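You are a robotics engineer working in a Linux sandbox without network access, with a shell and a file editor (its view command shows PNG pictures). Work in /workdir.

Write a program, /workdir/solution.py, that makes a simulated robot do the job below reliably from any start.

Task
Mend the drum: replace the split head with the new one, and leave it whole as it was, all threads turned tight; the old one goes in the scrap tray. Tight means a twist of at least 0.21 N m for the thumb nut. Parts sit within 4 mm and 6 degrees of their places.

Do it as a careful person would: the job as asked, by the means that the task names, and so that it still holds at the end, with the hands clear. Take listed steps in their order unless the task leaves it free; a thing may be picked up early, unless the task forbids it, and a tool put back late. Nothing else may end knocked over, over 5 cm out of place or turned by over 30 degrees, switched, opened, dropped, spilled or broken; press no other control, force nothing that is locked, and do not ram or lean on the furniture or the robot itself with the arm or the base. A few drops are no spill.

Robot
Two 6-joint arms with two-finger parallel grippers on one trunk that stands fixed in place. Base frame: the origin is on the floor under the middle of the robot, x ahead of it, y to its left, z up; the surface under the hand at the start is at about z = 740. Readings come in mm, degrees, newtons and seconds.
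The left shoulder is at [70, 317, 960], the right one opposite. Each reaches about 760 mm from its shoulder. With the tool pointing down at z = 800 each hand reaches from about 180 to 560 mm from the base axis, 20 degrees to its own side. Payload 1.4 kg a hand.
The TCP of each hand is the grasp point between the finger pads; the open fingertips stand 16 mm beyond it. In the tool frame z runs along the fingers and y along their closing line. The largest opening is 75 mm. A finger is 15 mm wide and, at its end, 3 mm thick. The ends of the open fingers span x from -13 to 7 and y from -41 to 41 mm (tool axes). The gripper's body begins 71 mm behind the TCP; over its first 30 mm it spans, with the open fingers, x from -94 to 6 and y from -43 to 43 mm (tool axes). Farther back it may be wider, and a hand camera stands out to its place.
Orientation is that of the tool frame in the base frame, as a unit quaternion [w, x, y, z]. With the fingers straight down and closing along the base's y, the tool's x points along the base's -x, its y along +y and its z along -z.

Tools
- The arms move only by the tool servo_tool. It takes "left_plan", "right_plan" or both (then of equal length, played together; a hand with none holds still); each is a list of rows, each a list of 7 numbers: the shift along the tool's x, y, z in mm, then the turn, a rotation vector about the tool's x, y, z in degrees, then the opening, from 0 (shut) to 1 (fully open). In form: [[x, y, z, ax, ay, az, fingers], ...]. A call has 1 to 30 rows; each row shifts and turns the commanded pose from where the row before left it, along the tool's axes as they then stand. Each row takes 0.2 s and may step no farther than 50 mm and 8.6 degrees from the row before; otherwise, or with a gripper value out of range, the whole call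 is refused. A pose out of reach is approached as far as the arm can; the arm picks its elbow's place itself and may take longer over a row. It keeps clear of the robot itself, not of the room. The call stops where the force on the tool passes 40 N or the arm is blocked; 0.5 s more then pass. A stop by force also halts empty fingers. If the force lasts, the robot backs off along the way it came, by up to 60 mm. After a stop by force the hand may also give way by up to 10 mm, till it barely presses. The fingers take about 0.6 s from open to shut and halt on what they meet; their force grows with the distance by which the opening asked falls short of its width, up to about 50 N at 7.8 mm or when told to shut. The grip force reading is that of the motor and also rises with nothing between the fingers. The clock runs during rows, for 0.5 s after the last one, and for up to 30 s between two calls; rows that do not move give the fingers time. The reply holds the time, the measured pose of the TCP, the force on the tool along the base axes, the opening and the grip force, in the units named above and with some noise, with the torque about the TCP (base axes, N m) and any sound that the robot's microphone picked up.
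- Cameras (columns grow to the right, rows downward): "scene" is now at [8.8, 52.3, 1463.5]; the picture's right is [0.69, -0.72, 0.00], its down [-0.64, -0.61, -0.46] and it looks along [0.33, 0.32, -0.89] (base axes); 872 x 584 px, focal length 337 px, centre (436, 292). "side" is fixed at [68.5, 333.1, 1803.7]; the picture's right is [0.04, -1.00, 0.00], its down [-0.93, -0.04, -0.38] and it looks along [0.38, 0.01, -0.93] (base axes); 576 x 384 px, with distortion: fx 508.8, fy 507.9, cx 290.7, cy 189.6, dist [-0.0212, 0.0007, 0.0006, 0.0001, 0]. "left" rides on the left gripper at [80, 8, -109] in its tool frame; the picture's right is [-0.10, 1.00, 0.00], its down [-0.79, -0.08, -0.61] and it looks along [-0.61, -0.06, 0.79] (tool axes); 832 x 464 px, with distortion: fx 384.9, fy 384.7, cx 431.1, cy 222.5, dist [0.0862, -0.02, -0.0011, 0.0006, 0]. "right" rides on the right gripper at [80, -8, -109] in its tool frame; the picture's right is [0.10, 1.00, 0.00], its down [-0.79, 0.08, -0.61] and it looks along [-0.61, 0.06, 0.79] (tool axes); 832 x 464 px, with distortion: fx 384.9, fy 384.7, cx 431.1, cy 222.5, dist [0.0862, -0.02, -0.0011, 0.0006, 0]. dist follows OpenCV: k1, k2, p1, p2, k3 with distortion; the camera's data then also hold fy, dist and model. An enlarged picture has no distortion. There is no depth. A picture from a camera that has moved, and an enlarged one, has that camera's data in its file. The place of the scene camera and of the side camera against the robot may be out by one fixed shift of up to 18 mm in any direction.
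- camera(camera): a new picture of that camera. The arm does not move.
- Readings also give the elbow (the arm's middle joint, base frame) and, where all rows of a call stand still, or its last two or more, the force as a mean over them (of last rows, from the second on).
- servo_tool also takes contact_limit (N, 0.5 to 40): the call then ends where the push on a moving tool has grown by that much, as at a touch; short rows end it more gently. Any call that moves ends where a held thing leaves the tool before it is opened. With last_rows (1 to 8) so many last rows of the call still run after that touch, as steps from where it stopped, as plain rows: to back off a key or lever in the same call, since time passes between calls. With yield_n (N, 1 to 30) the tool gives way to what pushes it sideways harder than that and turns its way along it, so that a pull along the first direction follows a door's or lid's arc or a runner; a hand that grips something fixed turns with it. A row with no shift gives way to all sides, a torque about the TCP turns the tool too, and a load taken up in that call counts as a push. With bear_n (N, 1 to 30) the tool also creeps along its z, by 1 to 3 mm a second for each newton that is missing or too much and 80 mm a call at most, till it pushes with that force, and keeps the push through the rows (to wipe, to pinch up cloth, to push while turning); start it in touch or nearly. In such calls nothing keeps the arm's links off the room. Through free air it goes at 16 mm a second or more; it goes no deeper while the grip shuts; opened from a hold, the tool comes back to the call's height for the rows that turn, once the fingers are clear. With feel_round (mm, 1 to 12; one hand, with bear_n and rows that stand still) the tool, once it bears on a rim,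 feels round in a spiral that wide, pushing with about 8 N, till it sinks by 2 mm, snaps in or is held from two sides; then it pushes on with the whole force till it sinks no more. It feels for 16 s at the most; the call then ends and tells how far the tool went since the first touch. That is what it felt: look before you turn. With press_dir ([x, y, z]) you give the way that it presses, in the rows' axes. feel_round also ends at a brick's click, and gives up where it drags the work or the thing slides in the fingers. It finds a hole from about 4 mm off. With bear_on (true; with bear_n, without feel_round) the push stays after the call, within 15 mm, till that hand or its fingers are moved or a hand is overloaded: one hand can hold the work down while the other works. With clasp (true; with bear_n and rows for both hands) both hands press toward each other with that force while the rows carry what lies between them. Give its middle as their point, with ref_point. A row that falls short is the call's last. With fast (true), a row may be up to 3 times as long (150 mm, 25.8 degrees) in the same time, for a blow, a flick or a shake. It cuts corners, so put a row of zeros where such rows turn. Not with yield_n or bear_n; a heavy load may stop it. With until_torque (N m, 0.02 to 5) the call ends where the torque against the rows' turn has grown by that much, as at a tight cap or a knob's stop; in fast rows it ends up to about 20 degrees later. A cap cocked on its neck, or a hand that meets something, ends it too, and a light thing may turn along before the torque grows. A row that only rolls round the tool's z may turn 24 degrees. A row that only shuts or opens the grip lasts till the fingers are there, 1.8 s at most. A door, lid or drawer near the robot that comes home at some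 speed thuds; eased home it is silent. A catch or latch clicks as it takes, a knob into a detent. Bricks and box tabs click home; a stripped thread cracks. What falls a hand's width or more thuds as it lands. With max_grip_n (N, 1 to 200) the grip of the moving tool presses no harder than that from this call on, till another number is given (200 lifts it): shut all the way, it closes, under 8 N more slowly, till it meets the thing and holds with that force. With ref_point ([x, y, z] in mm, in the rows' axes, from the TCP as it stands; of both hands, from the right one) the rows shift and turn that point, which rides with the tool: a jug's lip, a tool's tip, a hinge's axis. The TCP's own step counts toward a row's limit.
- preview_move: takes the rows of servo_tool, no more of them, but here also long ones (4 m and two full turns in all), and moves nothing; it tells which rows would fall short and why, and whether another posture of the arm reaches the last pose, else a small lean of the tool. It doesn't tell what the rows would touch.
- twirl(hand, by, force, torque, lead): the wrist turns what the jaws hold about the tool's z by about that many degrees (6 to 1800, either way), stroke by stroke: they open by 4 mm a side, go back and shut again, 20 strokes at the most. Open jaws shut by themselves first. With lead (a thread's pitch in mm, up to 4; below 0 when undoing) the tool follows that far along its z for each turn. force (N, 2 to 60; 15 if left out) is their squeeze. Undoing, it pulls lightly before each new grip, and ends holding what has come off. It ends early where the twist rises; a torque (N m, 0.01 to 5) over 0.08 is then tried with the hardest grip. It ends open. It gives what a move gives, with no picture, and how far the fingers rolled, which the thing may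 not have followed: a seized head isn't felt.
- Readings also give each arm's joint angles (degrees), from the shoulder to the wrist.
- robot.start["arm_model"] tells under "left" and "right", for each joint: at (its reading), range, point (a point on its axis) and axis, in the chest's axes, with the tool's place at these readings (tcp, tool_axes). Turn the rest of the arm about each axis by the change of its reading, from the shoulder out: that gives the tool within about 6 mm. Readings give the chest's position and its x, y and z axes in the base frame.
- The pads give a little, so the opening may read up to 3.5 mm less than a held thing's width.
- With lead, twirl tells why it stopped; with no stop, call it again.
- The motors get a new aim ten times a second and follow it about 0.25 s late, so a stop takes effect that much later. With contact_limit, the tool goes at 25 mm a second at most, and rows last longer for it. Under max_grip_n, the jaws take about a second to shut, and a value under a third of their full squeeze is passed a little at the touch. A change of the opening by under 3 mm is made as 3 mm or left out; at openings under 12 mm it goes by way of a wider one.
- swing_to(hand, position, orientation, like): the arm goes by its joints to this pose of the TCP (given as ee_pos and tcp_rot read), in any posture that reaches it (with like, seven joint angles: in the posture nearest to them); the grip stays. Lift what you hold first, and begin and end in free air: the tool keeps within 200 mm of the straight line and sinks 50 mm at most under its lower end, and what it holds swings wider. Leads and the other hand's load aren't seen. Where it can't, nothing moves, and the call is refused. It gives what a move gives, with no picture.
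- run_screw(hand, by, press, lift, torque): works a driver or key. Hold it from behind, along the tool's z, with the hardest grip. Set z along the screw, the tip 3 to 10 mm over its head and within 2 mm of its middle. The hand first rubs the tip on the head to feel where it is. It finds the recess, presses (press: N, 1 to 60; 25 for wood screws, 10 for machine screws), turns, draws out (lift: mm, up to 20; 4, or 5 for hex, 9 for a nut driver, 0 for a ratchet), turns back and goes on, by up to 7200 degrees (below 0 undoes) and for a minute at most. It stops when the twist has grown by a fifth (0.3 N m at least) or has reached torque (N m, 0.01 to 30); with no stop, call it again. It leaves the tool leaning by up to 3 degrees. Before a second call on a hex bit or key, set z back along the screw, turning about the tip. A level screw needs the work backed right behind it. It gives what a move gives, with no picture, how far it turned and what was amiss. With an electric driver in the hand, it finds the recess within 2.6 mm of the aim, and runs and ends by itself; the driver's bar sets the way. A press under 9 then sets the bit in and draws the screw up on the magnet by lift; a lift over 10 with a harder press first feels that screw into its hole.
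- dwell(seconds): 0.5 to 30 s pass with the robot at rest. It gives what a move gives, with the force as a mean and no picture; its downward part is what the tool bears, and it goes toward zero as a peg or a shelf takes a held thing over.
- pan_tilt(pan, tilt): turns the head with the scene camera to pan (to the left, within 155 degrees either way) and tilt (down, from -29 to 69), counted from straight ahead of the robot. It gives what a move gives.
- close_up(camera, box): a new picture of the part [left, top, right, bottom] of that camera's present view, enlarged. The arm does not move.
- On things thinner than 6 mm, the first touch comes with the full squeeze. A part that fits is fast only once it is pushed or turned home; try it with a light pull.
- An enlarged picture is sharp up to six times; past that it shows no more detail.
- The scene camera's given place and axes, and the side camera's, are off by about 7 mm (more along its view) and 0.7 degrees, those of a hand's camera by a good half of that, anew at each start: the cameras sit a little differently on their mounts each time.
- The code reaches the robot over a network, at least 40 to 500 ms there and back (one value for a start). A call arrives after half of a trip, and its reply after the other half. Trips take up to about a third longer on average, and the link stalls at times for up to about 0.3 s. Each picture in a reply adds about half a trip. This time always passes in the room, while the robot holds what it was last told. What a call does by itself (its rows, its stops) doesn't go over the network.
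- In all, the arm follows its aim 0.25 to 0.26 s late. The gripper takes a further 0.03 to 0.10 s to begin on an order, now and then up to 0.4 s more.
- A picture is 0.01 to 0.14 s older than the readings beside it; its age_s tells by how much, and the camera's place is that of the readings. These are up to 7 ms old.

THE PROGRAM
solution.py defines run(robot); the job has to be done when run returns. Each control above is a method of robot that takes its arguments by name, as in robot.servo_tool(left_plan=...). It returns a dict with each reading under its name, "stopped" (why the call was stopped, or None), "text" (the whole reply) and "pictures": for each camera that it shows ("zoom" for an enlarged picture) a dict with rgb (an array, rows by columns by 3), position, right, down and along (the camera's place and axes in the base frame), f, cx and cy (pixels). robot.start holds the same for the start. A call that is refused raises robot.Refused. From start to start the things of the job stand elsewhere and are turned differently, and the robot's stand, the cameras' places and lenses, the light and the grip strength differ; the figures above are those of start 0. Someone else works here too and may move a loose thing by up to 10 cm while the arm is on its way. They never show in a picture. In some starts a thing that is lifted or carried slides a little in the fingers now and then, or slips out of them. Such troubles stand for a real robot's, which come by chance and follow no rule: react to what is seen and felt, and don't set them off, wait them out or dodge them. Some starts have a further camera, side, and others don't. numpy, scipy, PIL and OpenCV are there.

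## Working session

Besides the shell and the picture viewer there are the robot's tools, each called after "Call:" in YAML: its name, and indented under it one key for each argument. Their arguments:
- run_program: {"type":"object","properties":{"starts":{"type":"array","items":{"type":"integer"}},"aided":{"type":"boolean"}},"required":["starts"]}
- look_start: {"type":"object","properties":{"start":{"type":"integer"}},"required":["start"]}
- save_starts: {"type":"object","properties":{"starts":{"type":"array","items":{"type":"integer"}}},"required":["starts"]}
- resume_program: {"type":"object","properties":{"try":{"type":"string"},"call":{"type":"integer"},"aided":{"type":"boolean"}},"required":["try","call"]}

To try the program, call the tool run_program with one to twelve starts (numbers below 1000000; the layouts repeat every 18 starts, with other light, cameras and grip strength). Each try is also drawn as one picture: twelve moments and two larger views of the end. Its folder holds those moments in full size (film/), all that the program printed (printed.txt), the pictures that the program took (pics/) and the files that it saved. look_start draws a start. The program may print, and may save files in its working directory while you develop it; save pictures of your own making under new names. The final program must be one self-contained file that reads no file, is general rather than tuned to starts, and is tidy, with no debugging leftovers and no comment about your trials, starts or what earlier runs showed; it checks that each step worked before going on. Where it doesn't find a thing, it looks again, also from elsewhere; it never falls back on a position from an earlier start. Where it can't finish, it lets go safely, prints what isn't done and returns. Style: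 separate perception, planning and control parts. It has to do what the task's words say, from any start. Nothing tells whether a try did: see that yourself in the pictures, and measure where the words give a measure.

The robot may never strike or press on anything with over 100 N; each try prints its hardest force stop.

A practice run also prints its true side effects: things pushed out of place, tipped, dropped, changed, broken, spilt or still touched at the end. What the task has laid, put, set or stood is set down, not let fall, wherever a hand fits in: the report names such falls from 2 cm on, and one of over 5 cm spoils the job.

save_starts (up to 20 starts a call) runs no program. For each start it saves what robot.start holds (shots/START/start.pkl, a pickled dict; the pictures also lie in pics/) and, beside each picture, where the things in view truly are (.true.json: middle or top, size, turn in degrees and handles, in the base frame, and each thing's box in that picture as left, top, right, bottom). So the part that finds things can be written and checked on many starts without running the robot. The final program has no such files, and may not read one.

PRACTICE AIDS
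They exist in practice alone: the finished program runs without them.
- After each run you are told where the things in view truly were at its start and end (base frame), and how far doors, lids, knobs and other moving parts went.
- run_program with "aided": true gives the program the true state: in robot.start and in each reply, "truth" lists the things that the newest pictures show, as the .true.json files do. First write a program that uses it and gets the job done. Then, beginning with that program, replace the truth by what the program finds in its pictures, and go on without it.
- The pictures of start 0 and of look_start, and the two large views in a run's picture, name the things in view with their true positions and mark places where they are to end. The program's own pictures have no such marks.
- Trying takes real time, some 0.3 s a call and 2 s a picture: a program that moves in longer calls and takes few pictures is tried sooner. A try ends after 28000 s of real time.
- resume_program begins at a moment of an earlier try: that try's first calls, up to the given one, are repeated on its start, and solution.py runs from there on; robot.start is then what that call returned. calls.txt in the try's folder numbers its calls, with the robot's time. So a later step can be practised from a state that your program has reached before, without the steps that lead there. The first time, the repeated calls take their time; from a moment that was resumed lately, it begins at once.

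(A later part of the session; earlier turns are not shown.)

```bash
cd /workdir && cat src/45_plans.py
```

```text
# ======================================================================================
# Planning: grips, strokes and parking places
# ======================================================================================

PINCH = np.array([-1.0, 0.0, 10.0])     # where the pads take a small thing, in the tool's frame
TIPS = np.array([0.5, 0.0, 16.0])       # the middle between the fingertips
KNOB_GRIP, BARREL_GRIP = 32.7, 8.0      # heights of the pinch over a nut's foot
NUT_CLEAR, NUT_WIDE = 42.0, 55.0        # openings at which the fingers pass round a knob on its rod, and on the table
ASIDE = (0, -25, 25, -50, 50, -80, 80)  # turns of a hand away from its arm's own line, the handiest first


def nut_grip(foot, azimuth, lean):
    return shift(*(foot + KNOB_GRIP * UP)) @ tool_turn(azimuth, lean) @ shift(*-PINCH)


def held_lean(load_pose):
    """The lean of the hand at which a nut that it holds is upright."""
    return np.degrees(np.arctan2(-load_pose[0, 2], -load_pose[2, 2]))


def carrying(load_pose, place, azimuth, lying=False):
    """The tool pose that has a held nut standing, or lying along the azimuth, at a place."""
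    lean = held_lean(load_pose)
    R = tool_turn(azimuth, lean - 90 * np.sign(lean) * lying)
    if not lying:
        R = turn(*np.degrees(np.cross((R @ load_pose)[:3, 2], UP))) @ R
    nut = R @ load_pose
    return shift(*(place - np.r_[middle_of(NUT, nut)[:2], apply(nut, NUT.rim)[:, 2].min()])) @ R


class Pinch:
    """How a loose nut is taken: by which arm, at what azimuth and lean of the hand, and how far from its foot."""

    def __init__(self, side, azimuth, lean, height=KNOB_GRIP):
        self.side, self.azimuth, self.lean, self.height = side, azimuth, lean, height

    def pose(self, nut):
        square = wrap(heading(nut[:, 2]) - self.azimuth, 180) * (abs(nut[2, 2]) < 0.95)
        return shift(*apply(nut, self.height * UP)) @ tool_turn(self.azimuth + square, self.lean) @ shift(*-PINCH)

    def held(self, T):
        """A nut's pose in the tool's frame once the fingers have centred it and turned it square to them."""
        return shift(*(apply(T, self.height * UP) * [1, 0, 1])) @ inv(tool_turn(0, held_lean(T))) @ shift(z=-self.height)


class Strokes:
    """How a nut is turned: by which arm, at what lean of the hand, and between which azimuths."""

    def __init__(self, side, lean, lo, hi):
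        self.side, self.lean, self.lo, self.hi = side, lean, lo, hi
        self.middle, self.span = (lo + hi) / 2, hi - lo


def plan_strokes(world, reaches, i):
    """The longest stroke on the nut of one rod, with a hand as upright as can be; None if there is none."""
    options = []
    for reach, lean in itertools.product(reaches, (0, 8, 16, 24, 30, 36, -10)):
        azimuths = heading(world.rod(i) - reach.kin.base) + np.arange(-105, 106, 5.0)
        ok = np.ones(len(azimuths), bool)
        for height, slack in ((NUT_SEAT, 0), (NUT_SEAT, 12), (NUT_SEAT + 24, 0)):
            foot = world.rod(i, height) + slack * direction(azimuths.mean())
            q = reach.joints(np.array([nut_grip(foot, a, lean) for a in azimuths]))
            ok &= reach.room(q, NUT_CLEAR, [f"rod {i}", f"knob {i}"], margin=5) > 1.5
        ends = np.flatnonzero(np.diff(np.r_[0, ok, 0])).reshape(-1, 2)
        options += [Strokes(reach.side, lean, azimuths[a], azimuths[b - 1]) for a, b in ends if b - a > 8]
    return max(options, key=lambda s: s.span - 1.5 * abs(s.lean), default=None)


def pinch_ease(world, reach, name, pinches):
    """How freely a hand comes down on a loose nut; less so where the drum hides the nut from its camera."""
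    poses = np.array([pinch.pose(world.pose(name)) for pinch in pinches])
    ease = np.minimum(reach.ease(poses, NUT_WIDE, [name]), reach.ease(shift(z=30) @ poses, NUT_WIDE, [name]))
    drum, to_drum = drum_shape(world.fitted), inv(world.place("drum"))
    nut = apply(to_drum @ world.pose(name), NUT.rim)
    for k in np.flatnonzero(ease > 4):
        hidden = drum.hides(nut, apply(to_drum @ shift(z=30) @ poses[k], HAND_CAMERA)).mean()
        ease[k] = min(ease[k], max(15 - 20 * hidden, 4))
    return ease


def plan_slip(world, reach, i, load_pose):
    """The azimuth at which a hand best lowers a held nut over its rod; None if it cannot."""
    if not -14 < held_lean(load_pose) < 38:
        return None
    aside = np.arange(-100, 101, 10.0)
    azimuths = heading(world.rod(i) - reach.kin.base) + aside
    poses = [[carrying(load_pose, world.rod(i, height), a) for a in azimuths] for height in (NUT_SEAT, ROD_TOP + 30)]
    ease = reach.holding().ease(poses, NUT_CLEAR, [f"rod {i}"]).min(0)
    return azimuths[np.argmax(np.minimum(ease, 10) - np.abs(aside) / 25)] if ease.max() > 4 else None


def plan_fetch(world, reaches, i):
    """A pinch on a standing nut with which it can be lowered over its rod; None if there is none.
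    The arm that will turn the nut is preferred, and a lean at which its camera sees the barrel."""
    turner = getattr(plan_strokes(world, reaches, i), "side", None)
    for reach in sorted(reaches, key=lambda reach: reach.side != turner):
        line = heading(world.place(NUTS[i])[:3, 3] - reach.kin.base)
        for lean in (16, 8, 24, 32, 0, -10):
            pinches = [Pinch(reach.side, line + aside, lean) for aside in ASIDE]
            ease = pinch_ease(world, reach, NUTS[i], pinches)
            if ease.max() > 3 and plan_slip(world, reach, i, inv(nut_grip(np.zeros(3), 0, lean))) is not None:
                return pinches[np.argmax(ease > min(ease.max() - 1, 10))]
    return None


def plan_righting(world, reaches, name):
    """The pinch on a nut, however it lies, that leaves it nearest to upright in the hand; None if there is none."""
    nut, options = world.pose(name), []
    for reach in reaches:
        line = heading(nut[:3, 3] - reach.kin.base)
        azimuths = line + np.array(ASIDE) if abs(nut[2, 2]) >= 0.95 else heading(nut[:, 2]) + np.array([0, 180])
        height = BARREL_GRIP if tilt_of(nut) > 120 else KNOB_GRIP - 2
        pinches = [Pinch(reach.side, azimuth, lean, height) for azimuth in azimuths for lean in range(-45, 46, 3)]
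        for pinch, ease in zip(pinches, pinch_ease(world, reach, name, pinches)):
            lean = held_lean(inv(pinch.pose(nut)) @ nut)
            if ease > 1.5 and abs(lean) < 140:
                options.append((abs(lean - 3) - min(ease, 6), pinch))
    return min(options, key=lambda option: option[0])[1] if options else None


def plan_nut_order(world, reaches, side, rods, crosswise=False):
    """An order of the rods that changes arms least often, beginning with the arm on the given side."""
    sides = {i: getattr(plan_strokes(world, reaches, i), "side", None) for i in rods}

    def cost(order):
        used = [side, *(sides[i] for i in order)]
        crossing = len(order) < 4 or abs(order[0] - order[1]) == 2
        return sum(a != b for a, b in zip(used[:-1], used[1:])) + 9 * (crosswise and not crossing)
    return min(itertools.permutations(rods), key=cost)


def plan_view(reach, mount, target, turned=0.0, distance=250.0, lean=10.0):
    """Joint values from which the hand's camera has the target beyond its fingertips; None if there are none.
    turned counts from the arm's own line to the target."""
    sight, line = rotvec((0, -28, 0)) @ UP, heading(target - reach.kin.base)
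    options = [(abs(a) / 15 + abs(b - lean) / 10 + abs(d) / 25, tool_turn(line + turned + a, b), distance + d)
               for a in (0, -20, 20, -45, 45) for b in (-10, 0, 10, 20, 30, 40, 50, 60) for d in (0, -30, 30, -60, 60, 110)]
    options.sort(key=lambda option: option[0])
    q = reach.joints(np.array([shift(*(target - apply(R, mount[:3, 3] + d * sight))) @ R for _, R, d in options]))
    good = np.flatnonzero(reach.room(q, 75) > 20)
    return q[good[0]] if len(good) else None


def free_places(world, radius, height, near, keep_out=()):
    """Bare places on the table for a round thing, the handiest first; keep_out holds balls that the arms need."""
    places = np.dstack([TopView.GRID, np.full(TopView.CELLS, TABLE)])[::3, ::3].reshape(-1, 3)
    edge = TopView.lookup(world.table, world.on_map(places)) - radius
    bare = (edge > 12) & (np.abs(apply(inv(world.place("tray")), places)).max(1) > TRAY_HALF)
    places, edge = places[bare], edge[bare]
    balls = np.column_stack([places + 15 * UP, np.full(len(places), radius)])
    gap = np.minimum(world.clearance(balls, ["table"]), body_clearance(balls)) - 35
    for x in (x for x in keep_out if x[2] - x[3] < TABLE + height + 40):
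        beside = np.hypot(*(places - x[:3]).T[:2]) - radius
        gap = np.minimum(gap, corner_distance(beside - 15, x[2] - TABLE - height) - x[3] - 12)
    cost = np.linalg.norm(places - near, axis=1) - 3 * np.minimum(edge, 70) - 3 * np.minimum(gap, 30) - 12 * np.minimum(gap, 0)
    return places[gap > -25][np.argsort(cost[gap > -25])]


def spots(reach, places, grips, width, apart=80.0):
    """Yields places where a held thing can be set down, well apart, each with the tool pose for it.
    grips(place) lists the tool poses to choose from."""
    places = places[np.linalg.norm(places - reach.kin.base, axis=1) < 760]
    while len(places):
        poses = np.array(grips(places[0]))
        ease = np.minimum(reach.ease(poses, width, ["table"]), reach.ease(shift(z=50) @ poses, width))
        ease *= reach.holding().ease(poses, width) > 2
        if ease.max() > 8:
            yield places[0], poses[np.argmax(ease > min(ease.max() - 1, 12))]
        places = places[np.linalg.norm(places - places[0], axis=1) > (apart if ease.max() > 8 else 15)]


def plan_nut_spot(world, reach, load_pose, near, keep_out):
    """(place, azimuth, lying) for setting a held nut down; None if there is no place. A nut that the hand cannot
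    stand upright is laid across the arm's line, from where a second pinch can."""
    places = free_places(world, KNOB_RADIUS + 10, NUT_HEIGHT, near, keep_out)
    for lying, asides in ((False, ASIDE), (True, (-80, 80, -55, 55))):
        def grips(place):
            return [carrying(load_pose, place, heading(place - reach.kin.base) + aside, lying) for aside in asides]
        if abs(abs(held_lean(load_pose)) - 90 * lying) < 55:
            for place, T in spots(reach, places, grips, NUT_WIDE + 5):
                return place, heading(T[:, 1]) - 90, lying
    return None


# --- the hoop

HOOP_CLEAR = 24.0                       # opening at which the fingers pass on both sides of the hoop's wall
FITTED = ("drum", "fitted hoop", *(f"knob {i}" for i in range(4)))


def hoop_grips(lean):
    """Tool poses in the hoop's frame that pinch its wall from above between two ears, the best first."""
    at = shift(HOOP_WALL, 0, 10.5 + 5 * np.sin(np.radians(lean)))
    return np.array([quarter @ turn(z=45 + aside) @ at @ tool_turn(way, lean) @ shift(*-TIPS)
                     for aside in (0, -15, 15) for way in (90, -90) for quarter in QUARTERS])


def hoop_ease(reach, poses, ignore):
    return np.minimum(reach.ease(poses, HOOP_CLEAR, ignore), reach.ease(shift(z=45) @ poses, HOOP_CLEAR, ignore))


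def hoop_merit(world, reach, poses, eye):
    """How well tool poses suit the hoop on the drum: they are free, and the scene camera sees past the arm."""
    ease = hoop_ease(reach, poses, FITTED)
    hidden = reach.hidden_share(shift(z=25) @ poses, apply(world.place("drum", ROD_TOP), HOOP.rim), eye)
    return np.where(ease > 5, ease - 30 * hidden, -np.inf)


def quarter_merits(world, reach, grips, eye):
    """The merit of each grip for each quarter turn of the hoop on the drum; its former turn is preferred."""
    drum = world.place("drum", HOOP_SEAT)
    return np.array([hoop_merit(world, reach, drum @ quarter @ grips, eye) - 8 * (k > 0) for k, quarter in enumerate(QUARTERS)])


def plan_hoop_quarter(world, reach, grip, eye):
    return QUARTERS[quarter_merits(world, reach, grip[None], eye).argmax()]


def hoop_takes(world, reach, eye):
    """Yields (cost, grip) for each lean at which a hand can take the hoop from where it lies and work at the drum."""
    ignore = FITTED if "hoop" in world.fitted else ["hoop"]
    for lean in (0, 15, 30):
        grips = hoop_grips(lean)
        ease = hoop_ease(reach, world.pose("hoop") @ grips, ignore)
        merit = quarter_merits(world, reach, grips, eye).max(0) + np.minimum(ease - 8, 0) - np.arange(len(grips)) / 16
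        merit[ease < 3] = -np.inf
        if merit.max() > -np.inf:
            yield lean / 3 - merit.max() / 2, grips[merit.argmax()]


def plan_hoop_take(world, reaches, eye):
    """(side, grip) for taking the hoop; None if no arm can."""
    options = [(cost, reach.side, grip) for reach in reaches for cost, grip in hoop_takes(world, reach, eye)]
    note('  hoop take', [(round(o[0]), o[1][0]) for o in options])  #DBG
    return min(options, key=lambda option: option[0])[1:] if options else None


# --- the heads

class SideGrip:
    """A hand that points at a head from the side and a little from above, one finger over its edge and one under it."""

    def __init__(self, side, roll, azimuth, pitch):
        self.side, self.roll, self.azimuth, self.pitch = side, roll, azimuth, pitch
        self.ahead, self.turn = direction(azimuth), tool_turn(azimuth, 90 - pitch, roll)

    def edge(self, centre):
        return centre - HEAD_RADIUS * self.ahead

    def pose(self, edge, depth, width):
        """The tool pose that has a point on the lower pad, so far behind its tip, at an opening."""
        return shift(*edge) @ self.turn @ shift(-TIPS[0], np.sign(self.turn[2, 1]) * width / 2, depth - TIPS[2])


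HEAD_CLEAR = 34.0                       # opening at which the fingers pass round a head's edge
HEAD_WAYS = (("drum", "tray"), ("rest", "drum"))
SHALLOW, DEEP = 8.0, 18.0               # how far the lower finger reaches under a head on the shell, and on its rest


def tray_edge(world, grip):
    """Where the near edge of a head lies when the head is at the tray's far side."""
    tray = world.place("tray", TRAY_FLOOR)
    room = (TRAY_HALF - 10 - HEAD_RADIUS) / np.abs(grip.ahead @ tray[:3, :2]).max()
    return grip.edge(tray[:3, 3] + room * grip.ahead)


def head_stations(world, where, grip):
    """The tool poses that the hand passes through as it takes or leaves a head, and what it may touch there."""
    if where == "drum":
        edge, ignore = grip.edge(world.place("drum", HEAD_SEAT)[:3, 3]), FITTED
        steps = (-4, SHALLOW), (-4, -20), (25, -25), (160 * np.sin(np.radians(grip.pitch)) + 20, DEEP)
    elif where == "rest":
        edge, ignore = grip.edge(world.place("new head", NEW_HEAD_LEVEL)[:3, 3]), ("new head", *FITTED[1:])
        steps = (-4, DEEP), (-4, -20), (25, -25), (70, DEEP)
    else:
        edge, ignore = tray_edge(world, grip), FITTED[1:]
        steps = (2 * HEAD_RADIUS * np.sin(np.radians(grip.pitch)) + 35, SHALLOW), (25, SHALLOW), (32, -12), (70, -12)
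    return [grip.pose(edge + rise * UP, depth, HEAD_CLEAR) for rise, depth in steps], ignore


def plan_side_grip(world, reach, roll, where):
    """(cost, grip) of the flattest free side grip at the drum, the rest or the tray."""
    best = np.inf, None
    for pitch in {"drum": (10, 14, 18, 22, 26), "rest": (10, 14, 18, 22), "tray": (20, 26, 32, 38, 44, 50)}[where]:
        grips = [SideGrip(reach.side, roll, azimuth, pitch) for azimuth in range(-150, 151, 3)]
        stations = [head_stations(world, where, grip) for grip in grips]
        ease = reach.ease([poses for poses, _ in stations], HEAD_CLEAR, stations[0][1]).min(1)
        ease = np.minimum(ease, (np.roll(ease, 1) + ease + np.roll(ease, -1)).clip(0) / 3 + 1)
        cost = pitch / (3 if where == "tray" else 1) - 1.5 * min(ease.max(), 9)
        if ease.max() > 2.5 and cost < best[0]:
            best = cost, grips[ease.argmax()]
        if ease.max() >= 9:
            break
    return best


def plan_head_move(world, reaches, source, target):
    """(cost, grip, grip): the side grips of one arm at the two ends of a head's way; None where there are none."""
    options = [(999.0, None, None)]
    for reach, roll in itertools.product(reaches, (-90, 90)):
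        cost, take = plan_side_grip(world, reach, roll, source)
        if take:
            more, leave = plan_side_grip(world, reach, roll, target)
            options.append((cost + more, take, leave))
    return min(options, key=lambda option: option[0])


def plan_nudge(world, reaches, side, head):
    """(side, poses) for shut fingers that come down beside the low side of a head and push it to the shell's middle;
    None if no arm can. The head's pose and the tool's are in the drum's frame."""
    low, options = heading(head[:2, 3] + 40 * head[:2, 2]), []
    for reach, aside, way, lean in itertools.product(reaches, (0, -12, 12, -24, 24, -36, 36), (90, -90), (0, 15, 30)):
        clear = HEAD_RADIUS + head[:3, 3] @ direction(low + aside) + 18
        poses = [turn(z=low + aside) @ shift(radius, 0, HEAD_SEAT + rise) @ tool_turn(way, lean) @ shift(*-TIPS)
                 for radius, rise in ((clear, 55), (clear, -5), (HEAD_RADIUS + 3, -5))]
        ease = reach.ease(world.place("drum") @ poses, 0, ["drum"]).min()
        if ease > 4:
            options.append((abs(aside) / 6 + lean / 8 + 3 * (reach.side != side) - min(ease, 8), reach.side, poses))
    return min(options, key=lambda option: option[0])[1:] if options else None


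def head_room(world, reaches):
    """Balls for the room that the hands and the heads will need as the heads are changed."""
    balls = [np.zeros((0, 4))]
    for way in HEAD_WAYS:
        for where, grip in zip(way, filter(None, plan_head_move(world, reaches, *way)[1:])):
            reach = next(reach for reach in reaches if reach.side == grip.side)
            balls += list(reach.balls(reach.joints(np.array(head_stations(world, where, grip)[0])), HEAD_CLEAR))
            note('  head plan', where, grip.side, grip.roll, grip.azimuth, grip.pitch)  #DBG
    return np.vstack(balls)


def plan_hoop_spot(world, reaches, side, grip, start):
    """(cost, pose) of the place on the table where a hand, coming from a tool pose, parks the hoop so that it least
    hinders the change of heads."""
    carrier = next(reach for reach in reaches if reach.side == side).holding(rim_balls(HOOP, inv(grip)))
    places = free_places(world, EAR_REACH - 12, HOOP_HEIGHT, world.place("drum")[:3, 3])
    found = spots(carrier, places, lambda place: [upright(*place, yaw) @ grip for yaw in range(0, 360, 20)], HOOP_CLEAR)
    options = [(np.inf, None)]
    for rank, (_, T) in enumerate(itertools.islice(found, 3)):
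        cost = 2 * rank + 60 * (not carrier.goes_plainly(start, shift(z=25) @ T))
        world.stand("hoop's place", T @ inv(grip))
        options.append((cost + sum(plan_head_move(world, reaches, *way)[0] for way in HEAD_WAYS), T @ inv(grip)))
        world.remove("hoop's place")
    return min(options, key=lambda option: option[0])


def plan_hoop(world, reaches, eye):
    """(side, grip, the hoop's pose on the table) for taking the hoop off the drum; None if no arm can."""
    options = []
    for reach in reaches:
        for cost, grip in hoop_takes(world, reach, eye):
            more, spot = plan_hoop_spot(world, reaches, reach.side, grip, shift(z=60) @ world.pose("hoop") @ grip)
            options += [(cost + more, reach.side, grip, spot)] * (spot is not None)
            if any(option[1] == reach.side for option in options) and min(option[0] for option in options) < 16:
                break
    note('  hoop options', [(round(o[0]), o[1][0], o[3][:2, 3].round()) for o in options])  #DBG
    return min(options, key=lambda option: option[0])[1:] if options else None
```

```bash
cd /workdir && cat src/65_crew.py src/90_job.py
```

```text
# ======================================================================================
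# Control: both arms together
# ======================================================================================

class Crew:
    """Both arms and the cameras. One arm works at a time while the other is parked at its side."""

    def __init__(self, robot):
        self.robot, self.world = robot, World()
        self.arms = {side: Arm(robot, side, self.world) for side in ("left", "right")}
        self.scene = SceneCamera(robot)
        self.eyes = Eyes(self.world, self.scene, list(self.arms.values()))
        self.arm, self.calibrated = None, set()

    @property
    def load(self):
        return self.arm and self.arm.load

    @property
    def reaches(self):
        """Of both arms, as they are with empty hands."""
        return [arm.reach.holding() for arm in self.arms.values()]

    @property
    def eye(self):
        """Where the scene camera is when it faces the drum."""
        return apply(turn(z=heading(self.world.place("drum")[:3, 3]) - self.scene.first[0]), self.scene.lens.pose[:3, 3])

    def park(self, arm):
        goal = PARKED * [1 if arm.name == "left" else -1, 1, 1, 1, 1, 1]
        if np.abs(arm.aim - goal).max() > 3:
            if "drum" not in self.world.estimator.slots:
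                arm.travel(np.r_[arm.aim[0], goal[1:]], rest=0)
            arm.travel(goal, rest=0)
        points = np.array([arm.kin.base, *arm.kin.frames(arm.q)[0], arm.tool[:3, 3]])
        balls = np.vstack([np.linspace(a, b, 4) for a, b in zip(points[1:3], points[2:4])] + [points[[0, 4, 5]]])
        for other in self.arms.values():
            if other is not arm:
                other.reach.other_arm = np.column_stack([balls, np.full(len(balls), 65)])

    def take_arm(self, side):
        """Make one arm the working one."""
        self.park(self.arms["right" if side == "left" else "left"])
        self.arm = self.arms[side]
        if side not in self.calibrated:
            self.calibrate(self.arm)
        return self.arm

    def overview(self, pan, tilt):
        """A picture of the table from above; pan counts from the way in which the head first looked."""
        self.scene.turn_to(self.scene.first[0] + pan, tilt)
        pic = self.scene.picture()
        box = glare_box(pic)
        return self.scene.picture(box) if box else pic

    def overviews(self):
        """Pictures of the table from one place after another, with the arms out of the way."""
        for arm in self.arms.values():
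            self.park(arm)
        yield self.overview(0, 60)
        if "side" in self.robot.start["pictures"]:
            yield head_picture(self.robot.camera(camera="side")["pictures"]["side"])
        for pan, tilt in ((25, 52), (-25, 52), (55, 45), (-55, 45)):
            yield self.overview(pan, tilt)

    def survey(self):
        """Find the drum, the new head, the tray, the leaflet and the table's top."""
        world = self.world
        for pic in self.overviews():
            drum = find_drum(pic, pic.pose)
            if drum is None:
                continue
            colours = Colours(pic, pic.pose, drum)
            head, tray = find_new_head(pic, pic.pose, colours, drum), find_tray(pic, pic.pose, colours)
            if head is not None and tray is not None:
                break
        else:
            raise Mishap("the drum, the new head and the tray are not all seen")
        round_things = [(drum, 118, 105), (head, 100, 47)]
        table, leaflet = map_table(pic, pic.pose, colours, round_things)
        bounds = table_outline(table)
        for pan in (35, -35):
            pic = self.overview(pan, 58)
            table |= bounds & map_table(pic, pic.pose, Colours(pic, pic.pose, drum), round_things)[0]
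        world.table, world.leaflet, world.surveyed = distance_from(~table), distance_from(leaflet), drum[:3, 3]
        world.estimator.put("drum", drum, (20, 20, 2))
        world.estimator.put("tray", tray, (20, 20, 2))
        world.stand("new head", levelled(head, TABLE + NEW_HEAD_LEVEL), (20, 20, 2))
        for mark in ("survey", "home"):
            world.estimator.mark(mark, "drum")
        for name in ("new head", "tray", "drum"):
            self.eyes.look(self.scene, name)

    def calibrate(self, arm):
        """Learn where the camera sits against the fingers, and the arm's errors from views round the drum."""
        views, fingers_seen = 0, False
        for turned, lean, distance in ((0, 10, 320), (50, 20, 260), (90, 0, 260), (0, 40, 250), (-50, 20, 260), (-90, 0, 260)):
            q = plan_view(arm.reach, arm.mount, self.world.place("drum", 80)[:3, 3], turned, distance, lean)
            if q is None:
                continue
            arm.travel(q, Arm.FULL_WIDTH)
            if not fingers_seen:
                fit = locate(arm.picture(masked=False), Fingers(arm.width), inv(arm.given_mounts[0]),
                             np.diag(np.square([4, 4, 4, 0.3, 0.3, 0.3])))
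                note('fingers', fit.support, untwist(inv(arm.given_mounts[0]) @ inv(fit.T)))  #DBG
                fingers_seen = fit.holds(0.5)
                arm.mount = inv(fit.T) if fingers_seen else arm.mount
            views += fingers_seen and self.eyes.look(arm, "drum")
        if views < 3:
            raise Mishap(f"the {arm.name} hand's camera does not find the drum")
        self.calibrated.add(arm.name)
        note('errors', self.world.estimator.x[self.world.estimator.slots[arm.name]][:18], 'drum', self.world.place("drum")[:2, 3])  #DBG

    def viewers(self, point, distance=320.0, lean=10.0):
        """Yields the scene camera and then, if the hands are empty, their cameras looking at a point from several sides."""
        if not self.load:
            self.park(self.arm)
        yield self.scene
        for side in sorted(self.calibrated, key=lambda side: side != self.arm.name) if not self.load else ():
            for turned in (0, 60, -60):
                q = plan_view(self.arms[side].reach, self.arms[side].mount, point, turned, distance, lean)
                if q is not None:
                    self.take_arm(side).travel(q, Arm.FULL_WIDTH)
                    yield self.arm

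    def find(self, name):
        """Look for a level thing near its last place and then widely, from one place after another."""
        return any(self.eyes.look(viewer, name, self.eyes.view_of(viewer, name, margin))
                   for viewer in self.viewers(self.world.place(name, 40)[:3, 3])
                   for margin in ((25, 130) if viewer is self.scene else (25,)))

    def fitted_pose(self, name):
        """The pose in the drum's frame of a part on the drum, seen with the hands clear; None if it is not there."""
        for viewer in itertools.islice(self.viewers(self.world.place("drum", 80)[:3, 3], 300, 30), 2):
            T = self.eyes.fitted_pose(viewer, name)
            if T is not None:
                return T
        return None

    def find_lost(self, name):
        """Find a part that is not where it was: back on the drum, or lying somewhere round its last place."""
        world, last = self.world, middle_of(SHAPES[name], self.world.lost[name])
        if flat_distance(last, (world.place("drum") @ SEATS[name])[:3, 3]) < 45 and near_seat(name, self.fitted_pose(name)):
            world.fitted[name] = shift(z=THREAD * (name in NUTS)) @ SEATS[name]
        else:
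            near = np.r_[last[:2], TABLE + world.ground(last) + 15]
            if not any(self.eyes.search(viewer, name, near, radius) for viewer in self.viewers(near)
                       for radius in ((130, 400) if viewer is self.scene else (160,))):
                raise Unfinished(f"the {name} is not found any more")
        del world.lost[name]
        if world.toppled(name) and name not in NUTS:
            near = middle_of(SHAPES[name], world.pose(name))
            any(viewer is not self.scene and self.eyes.search(viewer, name, near, 40) for viewer in self.viewers(near))

    def recover(self):
        """Back away from whatever went wrong and look at everything again."""
        arm, world = self.arm, self.world
        world.touch()
        arm.relax()
        if arm.load and not arm.gripping:
            world.lose(arm.load, arm.tool @ arm.load_pose)
            arm.unload()
        arm.back_off()
        self.find("drum")
        if self.load:
            return
        for name in ("tray", *world.standing):
            if name in AS_FOUND:
                self.eyes.look(self.scene, name)
            elif not isinstance(SHAPES[name], Block) and not world.toppled(name):
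                self.find(name)
        for name in set(NUTS) & set(world.fitted):
            if world.fitted[name][2, 3] > NUT_SEAT + THREAD - 1 and not near_seat(name, self.fitted_pose(name)):
                world.lose(name, world.pose(name))
        for name in list(world.lost):
            self.find_lost(name)

    def put_aside(self):
        """Set whatever the working hand holds down on a free part of the table."""
        arm, shape = self.arm, SHAPES[self.load]
        rim = apply(arm.tool @ arm.load_pose, shape.rim)
        low = np.r_[rim[:, :2].mean(0), rim[:, 2].min()]

        def grips(place):
            return [upright(*place, yaw) @ shift(*-low) @ arm.tool for yaw in range(0, 360, 20)]
        for _, T in itertools.islice(spots(arm.reach, free_places(self.world, shape.radius, 50, low), grips, 50), 1):
            arm.travel(arm.joints(shift(z=25) @ T))
            arm.lower(T)
            arm.relax()
            self.world.lay(arm.load, arm.tool @ arm.load_pose)
            arm.unload()


# ======================================================================================
# The job as a whole
# ======================================================================================

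class Job:
    """The steps of the repair. Each one starts from what the world holds, so it can be repeated after a mishap."""

    TRIES = 7

    def __init__(self, robot):
        self.crew = Crew(robot)
        self.world = self.crew.world
        self.tightened = [0] * 4                        # how often each nut has been drawn up
        self.steps = [("find the parts", self.crew.survey),
                      ("take the thumb nuts off", self.remove_nuts),
                      ("take the hoop off", self.remove_hoop),
                      ("put the split head in the scrap tray", self.scrap_old_head),
                      ("lay the new head on the shell", self.fit_new_head),
                      ("put the hoop back", self.fit_hoop),
                      ("put the thumb nuts back", self.fit_nuts),
                      ("tighten the thumb nuts", self.tighten_nuts),
                      ("leave the drum in its place", self.bring_drum_home),
                      ("check the drum", self.check)]

    def nut_order(self, rods, crosswise=False):
        crew = self.crew
        order = plan_nut_order(self.world, crew.reaches, crew.arm and crew.arm.name, rods, crosswise)
        return sorted(order, key=lambda i: NUTS[i] != crew.load)

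    def remove_nuts(self):
        crew, world = self.crew, self.world
        world.remove("hoop's place")
        plan = plan_hoop(world, crew.reaches, crew.eye)
        if plan:
            world.stand("hoop's place", plan[2])
        keep_out = head_room(world, crew.reaches)
        for i in self.nut_order([i for i, name in enumerate(NUTS) if not world.stands_on(name, 0)]):
            if NUTS[i] in world.fitted:
                NutWork(crew, i).take_off()
            NutCarry(crew, i, keep_out).stand()
        world.remove("hoop's place")

    def take_hoop(self):
        crew = self.crew
        if not crew.load:
            side, grip = needed(plan_hoop_take(self.world, crew.reaches, crew.eye), "no arm can take the hoop")
            HoopWork(crew, side).take(grip)

    def remove_hoop(self):
        crew, world = self.crew, self.world
        if "hoop" in world.fitted:
            side, grip, spot = needed(plan_hoop(world, crew.reaches, crew.eye), "no arm can carry the hoop to a free place")
            HoopWork(crew, side).take(grip)
        else:
            self.take_hoop()
            spot = plan_hoop_spot(world, crew.reaches, crew.arm.name, inv(crew.arm.load_pose), crew.arm.tool)[1]
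        HoopWork(crew, crew.arm.name).set_down(needed(spot, "there is no place for the hoop"))

    def pose_on_drum(self, name):
        """The pose in the drum's frame of a part that should lie on the drum."""
        T = self.crew.fitted_pose(name)
        if not near_seat(name, T):
            self.world.lose(name, self.world.pose(name))
            raise Mishap(f"the {name} is not seen on its seat")
        return T

    def seat_head(self, name):
        """See that a head lies level on the shell, pushing it over where it does not; returns whether it does."""
        for _ in range(4):
            T = self.pose_on_drum(name)
            if on_seat(name, T):
                return True
            nudge_head(self.crew, name, T)
        return False

    def scrap_old_head(self):
        crew, world = self.crew, self.world
        if "old head" in world.fitted:
            self.seat_head("old head")
        if "old head" not in world.standing:
            work = HeadWork(crew, "old head", "drum", "tray")
            if not crew.load:
                work.take_from_shell()
            work.leave_in_tray()
            if not crew.find("old head"):
                world.lose("old head", world.pose("old head"))
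                raise Mishap("the split head is not seen in the scrap tray")
        if not world.stands_on("old head", TRAY_FLOOR):
            raise Unfinished("the split head does not lie in the scrap tray")

    def fit_new_head(self):
        crew, world = self.crew, self.world
        if "new head" in world.standing and not world.stands_on("new head", NEW_HEAD_LEVEL):
            raise Unfinished("the new head lies where no finger gets under it")
        if "new head" not in world.fitted:
            work = HeadWork(crew, "new head", "rest", "drum")
            if not crew.load:
                work.take_from_rest()
            work.lay_on_shell()
        if not self.seat_head("new head"):
            raise Mishap("the new head does not lie level on the shell")

    def fit_hoop(self):
        crew, world = self.crew, self.world
        for _ in range(4):
            if "hoop" in world.fitted and on_seat("hoop", self.pose_on_drum("hoop")):
                return
            self.take_hoop()
            quarter = plan_hoop_quarter(world, crew.arm.reach, inv(crew.arm.load_pose), crew.eye)
            HoopWork(crew, crew.arm.name).put_on(quarter)
        raise Mishap("the hoop does not lie level on the head")

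    def fit_nuts(self):
        world = self.world
        rods = [i for i, name in enumerate(NUTS) if name not in world.fitted or world.fitted[name][2, 3] > NUT_SEAT + 1.1]
        for i in self.nut_order(rods):
            if NUTS[i] not in world.fitted:
                NutCarry(self.crew, i).fetch()
            NutWork(self.crew, i).run_down()

    def tighten_nuts(self):
        """Twice round, crosswise, since each nut eases the others as it draws the hoop down."""
        for done in range(2):
            for i in self.nut_order([i for i in range(4) if self.tightened[i] == done], crosswise=True):
                NutWork(self.crew, i).tighten()
                self.tightened[i] += 1

    def bring_drum_home(self):
        crew, world = self.crew, self.world
        for _ in range(4):
            if not crew.find("drum"):
                raise Mishap("the drum is not seen")
            note('astray', world.astray()[:2, 3], heading(world.astray()[:, 0]))  #DBG
            if world.share_astray() < 0.6:
                return
            side, grip = needed(plan_hoop_take(world, crew.reaches, crew.eye), "no arm can take the drum by its hoop")
            HoopWork(crew, side).slide_home(grip)
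        if world.share_astray() > 0.95:
            raise Unfinished("the drum has crept from its place")

    def check(self):
        for name in ("hoop", *NUTS):
            if not any(on_seat(name, self.crew.fitted_pose(name)) for _ in range(2)):
                raise Unfinished(f"the {name} is not seen on its seat")

    def persist(self, step):
        """Carry a step out, looking again and repeating it after each mishap."""
        mishaps, trouble = collections.Counter(), None
        while max(mishaps.values(), default=0) < self.TRIES:
            try:
                if trouble and self.crew.arm:
                    self.crew.recover()
                return step()
            except Mishap as mishap:
                trouble = str(mishap)
                mishaps[len(self.world.fitted), sum(self.tightened)] += 1
                print(f"Trying again: {trouble}")
                trace()  #DBG
        raise Unfinished(trouble)

    def withdraw(self):
        """Set down what is held and take the hands clear, as far as that can be done."""
        crew = self.crew
        for _ in range(3):
            try:
                if crew.load:
                    crew.put_aside()
                if crew.arm and not crew.load:
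                    crew.arm.back_off()
                    crew.park(crew.arm)
                return
            except Mishap as mishap:
                print(f"While withdrawing: {mishap}")

    def do(self):
        while self.steps:
            try:
                checkpoint(self)  #DBG
                self.persist(self.steps[0][1])
            except Unfinished as reason:
                self.withdraw()
                print(f"Stopped because {reason}. Not done: {', '.join(text for text, _ in self.steps)}.")
                return
            del self.steps[0]
        self.withdraw()
        print("The drum is mended.")


def run(robot):
    Job(robot).do()
```

```bash
cd /workdir && cat src/70_nuts.py
```

```text
# ======================================================================================
# The job: thumb nuts
# ======================================================================================

KNOB_FIRM = 24.0        # opening asked of fingers that hold a knob


class NutWork:
    """Turns the thumb nut of one rod in strokes about its own axis."""

    HOVER = 13.0        # rise of the hand at which the fingers pass over the knob
    LOWEST = 2.5        # a nut nearer to its seat than this is taken higher up, so that the fingers pass over the hoop
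    SNUG = 0.25         # N m at which a nut is taken to have met its seat
    RELEASE = 6.0       # turns from its seat at which a nut leaves the thread

    def __init__(self, crew, i):
        self.world, self.eyes, self.i, self.name = crew.world, crew.eyes, i, NUTS[i]
        self.arm = crew.take_arm(needed(plan_strokes(self.world, crew.reaches, i), f"the {self.name} is out of reach").side)
        self.strokes = needed(plan_strokes(self.world, [self.arm.reach], i), f"the {self.name} is out of reach")
        self.azimuth = self.entry = self.strokes.middle     # of the hand now, and as it last went down round the knob
        self.leads, self.least_astray = {}, np.inf
        note('NUT', i, self.strokes.side, self.strokes.lean, round(self.strokes.lo), round(self.strokes.hi), 't', self.arm.reply['t'])  #DBG

    @property
    def undone(self):
        """Turns by which the nut stands over its seat."""
        return self.world.fitted[self.name][2, 3] - NUT_SEAT

    def grip_pose(self, azimuth, rise=0.0):
        return nut_grip(self.world.rod(self.i, NUT_SEAT + max(self.undone, self.LOWEST) + rise), azimuth, self.strokes.lean)

    def arc(self, azimuth, step, offset=np.zeros(3), rise=0.0, drift=np.zeros(3)):
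        """Read joint values that carry the hand round the nut, and by a drift, and then rest."""
        shares = np.r_[gentle_shares(int(abs(azimuth - self.azimuth) / step) + 2), 1]
        poses = [shift(*(s * drift)) @ self.grip_pose(self.azimuth + s * (azimuth - self.azimuth), rise) @ shift(*offset)
                 for s in shares]
        return list(self.arm.joints(np.array(poses)))

    def approach(self, first, last):
        """Come over the nut and look at it from both ends of a stroke that will run from first to last."""
        self.arm.travel(self.arm.joints(self.grip_pose(last, self.HOVER + 10)), NUT_CLEAR)
        self.azimuth = last
        self.eyes.confirm(self.arm, "drum")
        self.swing((first + last) / 2)
        self.regrip(first)

    def let_go(self):
        """Open and raise the fingers over the knob; one that has caught on the hoop is turned back out."""
        arm, hover = self.arm, self.grip_pose(self.azimuth, self.HOVER)
        arm.glide(hover, opening=NUT_CLEAR, fast=True)
        if arm.miss(hover)[2] > 7: note('   let go miss', arm.miss(hover), arm.width, arm.force)  #DBG
        if arm.miss(hover)[2] > 9:
            arm.play(self.arc(self.entry, 6, rise=self.HOVER), KNOB_FIRM + 8)
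            raise Mishap(f"the fingers did not come free of the {self.name}")

    def swing(self, azimuth):
        """Let go, go round over the knob, and look."""
        self.let_go()
        self.arm.play(self.arc(azimuth, 24, rise=self.HOVER), fast=True)
        self.azimuth = azimuth
        if not self.eyes.look(self.arm, "drum"):
            raise Mishap("the drum is not seen under the hand")

    def regrip(self, azimuth):
        """Bring the open fingers round the knob where the next stroke begins."""
        self.swing(azimuth)
        self.entry = azimuth
        self.leads[azimuth] = self.arm.settle(self.grip_pose(azimuth), 7, self.leads.get(azimuth, np.zeros(3)))

    def homing(self, degrees):
        """A drift of the hand that draws a drum which has crept back toward its place, as long as that helps."""
        share = self.world.share_astray()
        self.least_astray = min(self.least_astray, share)
        if share > max(self.least_astray + 0.06, 0.4):
            return np.zeros(3)
        astray = self.world.rod(self.i, drum="home") - self.world.rod(self.i)
        distance = np.linalg.norm(astray) + 1e-9
        return astray / distance * np.clip(0.5 * (distance - 5), 0, 9) * min(abs(degrees) / 90, 1)

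    def stroke(self, azimuth, step=None, press=0.0, **options):
        """Close on the knob and turn it to an azimuth; returns whether a torque that was asked for ended that."""
        arm, start, asked = self.arm, self.arm.tool, azimuth - self.azimuth
        step = step or 24 - 0.4 * abs(self.strokes.lean)
        offset = np.clip(arm.miss(self.grip_pose(self.azimuth)), (-3, 0, -3), (3, 0, 1.5))
        path = self.arc(azimuth, step, offset, drift=self.homing(asked) + (asked / 360 - press) * UP)
        try:
            twisted = arm.play(path, KNOB_FIRM, fast=step > 8.5, **options)
        finally:
            turned = asked / 2 + wrap(heading(arm.tool[:, 1]) - heading(start[:, 1]) - asked / 2)
            self.azimuth += turned
            self.world.fitted[self.name] = rod_pose(self.i, NUT_SEAT + max(self.undone + turned / 360, 0))
            self.world.touch()
        note('   stroke %.1f -> %.2f' % (turned, self.undone), twisted or '', 'homing', self.homing(asked)[:2], 'end miss', arm.miss(self.grip_pose(self.azimuth) @ shift(*offset)), 'w', arm.width, 'Mz', arm.torque[2], 'F', arm.force)  #DBG
        if arm.width < KNOB_FIRM + 2:
            raise Mishap(f"the {self.name} is not between the fingers")
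        return twisted

    def drum_yaw(self):
        """How far the drum stands turned from its place; it is looked at again if it has been touched."""
        if self.world.touched and not any(self.eyes.look(viewer, "drum") for viewer in (self.eyes.scene, self.arm)):
            raise Mishap("the drum is not seen")
        return heading(self.world.astray()[:, 0])

    # --- off

    def loosen(self):
        """Undo the first bit slowly, and see that the drum does not turn along."""
        before = self.drum_yaw()
        self.stroke(self.azimuth + 25, step=4)
        along = self.drum_yaw() - before
        if along > 10:
            self.stroke(self.azimuth - along, step=4)
            raise Mishap(f"the drum turns along with the {self.name}")

    def take_off(self):
        arm, strokes = self.arm, self.strokes
        self.approach(strokes.lo, strokes.hi)
        if self.undone < 0.1:
            self.loosen()
        while self.undone < self.RELEASE - 0.17:
            if self.azimuth > strokes.hi - 20:
                self.regrip(strokes.lo)
            self.stroke(min(strokes.hi, self.azimuth + 360 * (self.RELEASE - 0.1 - self.undone)))
        half = min(strokes.span, 120) / 2
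        for _ in range(8):
            self.regrip(strokes.middle - half)
            self.stroke(strokes.middle + half, step=10, press=-2.5, until_torque=self.SNUG)
            if self.lift_off():
                return
        raise Mishap(f"the {self.name} does not come off")

    def lift_off(self):
        """Draw the gripped nut off its rod; returns False if it still holds."""
        arm, world, start, counted = self.arm, self.world, self.arm.tool, self.world.fitted[self.name]
        arm.relax()
        arm.glide(shift(z=13) @ start, step=3)
        note('   lift', arm.tool[:3, 3] - start[:3, 3], arm.force, tr(self))  #DBG
        if arm.tool[2, 3] - start[2, 3] > 6:
            arm.hold(self.name, inv(start) @ world.place("drum") @ rod_pose(self.i, NUT_SEAT + THREAD))
            world.remove(self.name)
            arm.glide(shift(z=30) @ start, step=8, free=True)
            self.eyes.check_load(arm)
            if self.eyes.look(arm, "drum"):
                return True
            arm.unload()
            world.fitted[self.name] = counted
        arm.glide(start, step=3)
        return False

    # --- on

    def run_down(self):
        """Spin the nut down to a little above its seat."""
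        strokes = self.strokes
        self.approach(strokes.hi, strokes.lo)
        while self.undone > 1.05:
            if self.azimuth < strokes.lo + 20:
                self.regrip(strokes.hi)
            goal = max(strokes.lo, self.azimuth - 360 * (self.undone - 0.95))
            if self.stroke(goal, press=2.5 * (self.undone > THREAD - 1), until_torque=self.SNUG) and self.draw_up():
                break
        self.swing(self.azimuth)

    def draw_up(self):
        """Turn a nut that has met its seat on in small steps, until it turns no more or the drum begins to turn
        with it; returns False if the twist was not that of the seat."""
        before, twists = self.drum_yaw(), []
        for _ in range(8):
            if self.azimuth < self.strokes.lo + 8:
                self.regrip(self.strokes.hi)
            self.stroke(self.azimuth - 6, step=4)
            twists.append(self.arm.torque[2])
            note('   twist', twists[-1], tr(self))  #DBG
            if max(twists[-2:]) < 0.15 and len(twists) > 1:
                return False
            if twists[-1] > 0.45 or (twists[-1] > 0.15 and self.drum_yaw() < before - 1.5):
                break
        self.arm.relax()
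        if max(twists) < self.SNUG:
            return False
        self.world.fitted[self.name] = SEATS[self.name]
        return True

    def tighten(self):
        strokes = self.strokes
        self.approach(strokes.hi, strokes.lo)
        seated = self.undone < 0.01
        for _ in range(int(360 * (THREAD + 2) / 50)):
            if seated and self.draw_up():
                self.swing(self.azimuth)
                return
            if self.azimuth < strokes.lo + 20:
                self.regrip(strokes.hi)
            before = self.drum_yaw()
            seated = self.stroke(max(strokes.lo, self.azimuth - 55), step=6, until_torque=self.SNUG)
            seated = seated or self.arm.torque[2] > 0.2 or self.drum_yaw() < before - 6
        raise Mishap(f"the {self.name} does not get tight")


class NutCarry:
    """Carries the thumb nut of one rod to the table and back."""

    def __init__(self, crew, i, keep_out=()):
        self.crew, self.world, self.eyes = crew, crew.world, crew.eyes
        self.i, self.name, self.keep_out = i, NUTS[i], keep_out

    def pick_up(self, pinch):
        arm, world = self.crew.take_arm(needed(pinch, f"the {self.name} is out of reach").side), self.world
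        note('PICK', self.name, pinch.side, round(pinch.azimuth), pinch.lean, pinch.height, 'tilt %.0f' % tilt_of(world.pose(self.name)))  #DBG
        arm.travel(arm.joints(shift(z=30) @ pinch.pose(world.pose(self.name))), NUT_WIDE)
        tilt = tilt_of(world.pose(self.name))
        self.eyes.confirm(arm, self.name)
        nut = world.pose(self.name)
        if abs(tilt_of(nut) - tilt) > 20:
            raise Mishap(f"the {self.name} lies otherwise than it seemed")
        arm.settle(pinch.pose(nut), 8, free=True)
        arm.grip(33)
        arm.hold(self.name, pinch.held(inv(arm.tool) @ nut))
        world.remove(self.name)
        arm.glide(shift(z=35) @ arm.tool, step=10, opening=KNOB_FIRM if pinch.height > KNOB_FOOT else 0, free=True)
        self.eyes.check_load(arm)

    def set_down(self):
        arm, world = self.crew.arm, self.world
        place, azimuth, lying = needed(plan_nut_spot(world, arm.reach, arm.load_pose, world.rod(self.i), self.keep_out),
                                       f"there is no place for the {self.name}")
        note('  spot', place, round(azimuth), lying, 'lean %.0f' % held_lean(arm.load_pose))  #DBG
        arm.travel(arm.joints(carrying(arm.load_pose, place + 20 * UP, azimuth, lying)))
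        self.eyes.check_load(arm)
        if not arm.lower(carrying(arm.load_pose, place, azimuth, lying)):
            raise Mishap(f"the {self.name} did not meet the table")
        arm.relax()
        world.lay(self.name, rested(NUT, arm.tool @ arm.load_pose, TABLE))
        arm.unload()
        arm.grip(33)
        arm.glide(shift(z=30) @ arm.tool, step=10, opening=NUT_WIDE)
        self.eyes.confirm(arm, self.name)

    def stand(self):
        """Leave the nut standing on the table; one that has fallen takes more than one move."""
        for _ in range(4):
            if self.world.stands_on(self.name, 0):
                return
            if not self.crew.load:
                self.pick_up(plan_righting(self.world, self.crew.reaches, self.name))
            self.set_down()
        raise Mishap(f"the {self.name} does not stand")

    def fetch(self):
        """Bring the nut to its rod; it is set down and taken anew until it sits well enough in the fingers."""
        crew, world = self.crew, self.world
        for _ in range(5):
            if not crew.load:
                pinch = None if world.toppled(self.name) else plan_fetch(world, crew.reaches, self.i)
                self.pick_up(pinch or plan_righting(world, crew.reaches, self.name))
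            azimuth = plan_slip(world, crew.arm.reach, self.i, crew.arm.load_pose)
            if azimuth is not None:
                return self.slip_on(azimuth)
            self.set_down()
        raise Mishap(f"the {self.name} cannot be brought to its rod")

    def slip_on(self, azimuth):
        """Lower the held nut over its rod and leave it there."""
        arm, world, lead = self.crew.arm, self.world, np.zeros(3)
        arm.travel(arm.joints(carrying(arm.load_pose, world.rod(self.i, ROD_TOP + 28), azimuth)))
        self.eyes.confirm(arm, "drum")
        for attempt in range(8):
            arm.glide(carrying(arm.load_pose, world.rod(self.i, ROD_TOP + 26) + lead, azimuth), step=6)
            self.eyes.look(arm, "drum")
            tip = self.eyes.rod_tip(arm, self.i)

            def miss():
                return apply(arm.tool, arm.load_pose[:3, 3]) - tip
            for _ in range(3):
                T = carrying(arm.load_pose, tip + lead, azimuth)
                arm.glide(shift(z=-5) @ T, step=4)
                landing = miss()
                if landing[2] > -2.5:
                    arm.wind(shift(z=-5) @ T, 0, 1.5 + 0.2 * attempt, 2)
                arm.glide(shift(z=-12) @ T, step=4)
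                world.touch()
                note('INSERT', attempt, lead, 'landing', landing, 'miss', miss(), 'F', arm.force)  #DBG
                if miss()[2] < -4.5:
                    break
                lead = lead - landing * [0.7, 0.7, 0]
                arm.glide(shift(z=12) @ T, step=6)
            self.eyes.check_load(arm)
            if -11.5 < miss()[2] < -4.5 and np.hypot(*miss()[:2]) < 5:
                arm.relax()
                arm.unload()
                world.fitted[self.name] = rod_pose(self.i, NUT_SEAT + THREAD)
                arm.glide(shift(z=25) @ arm.tool, step=8, opening=NUT_CLEAR)
                return
        raise Mishap(f"the {self.name} does not go over its rod")
```

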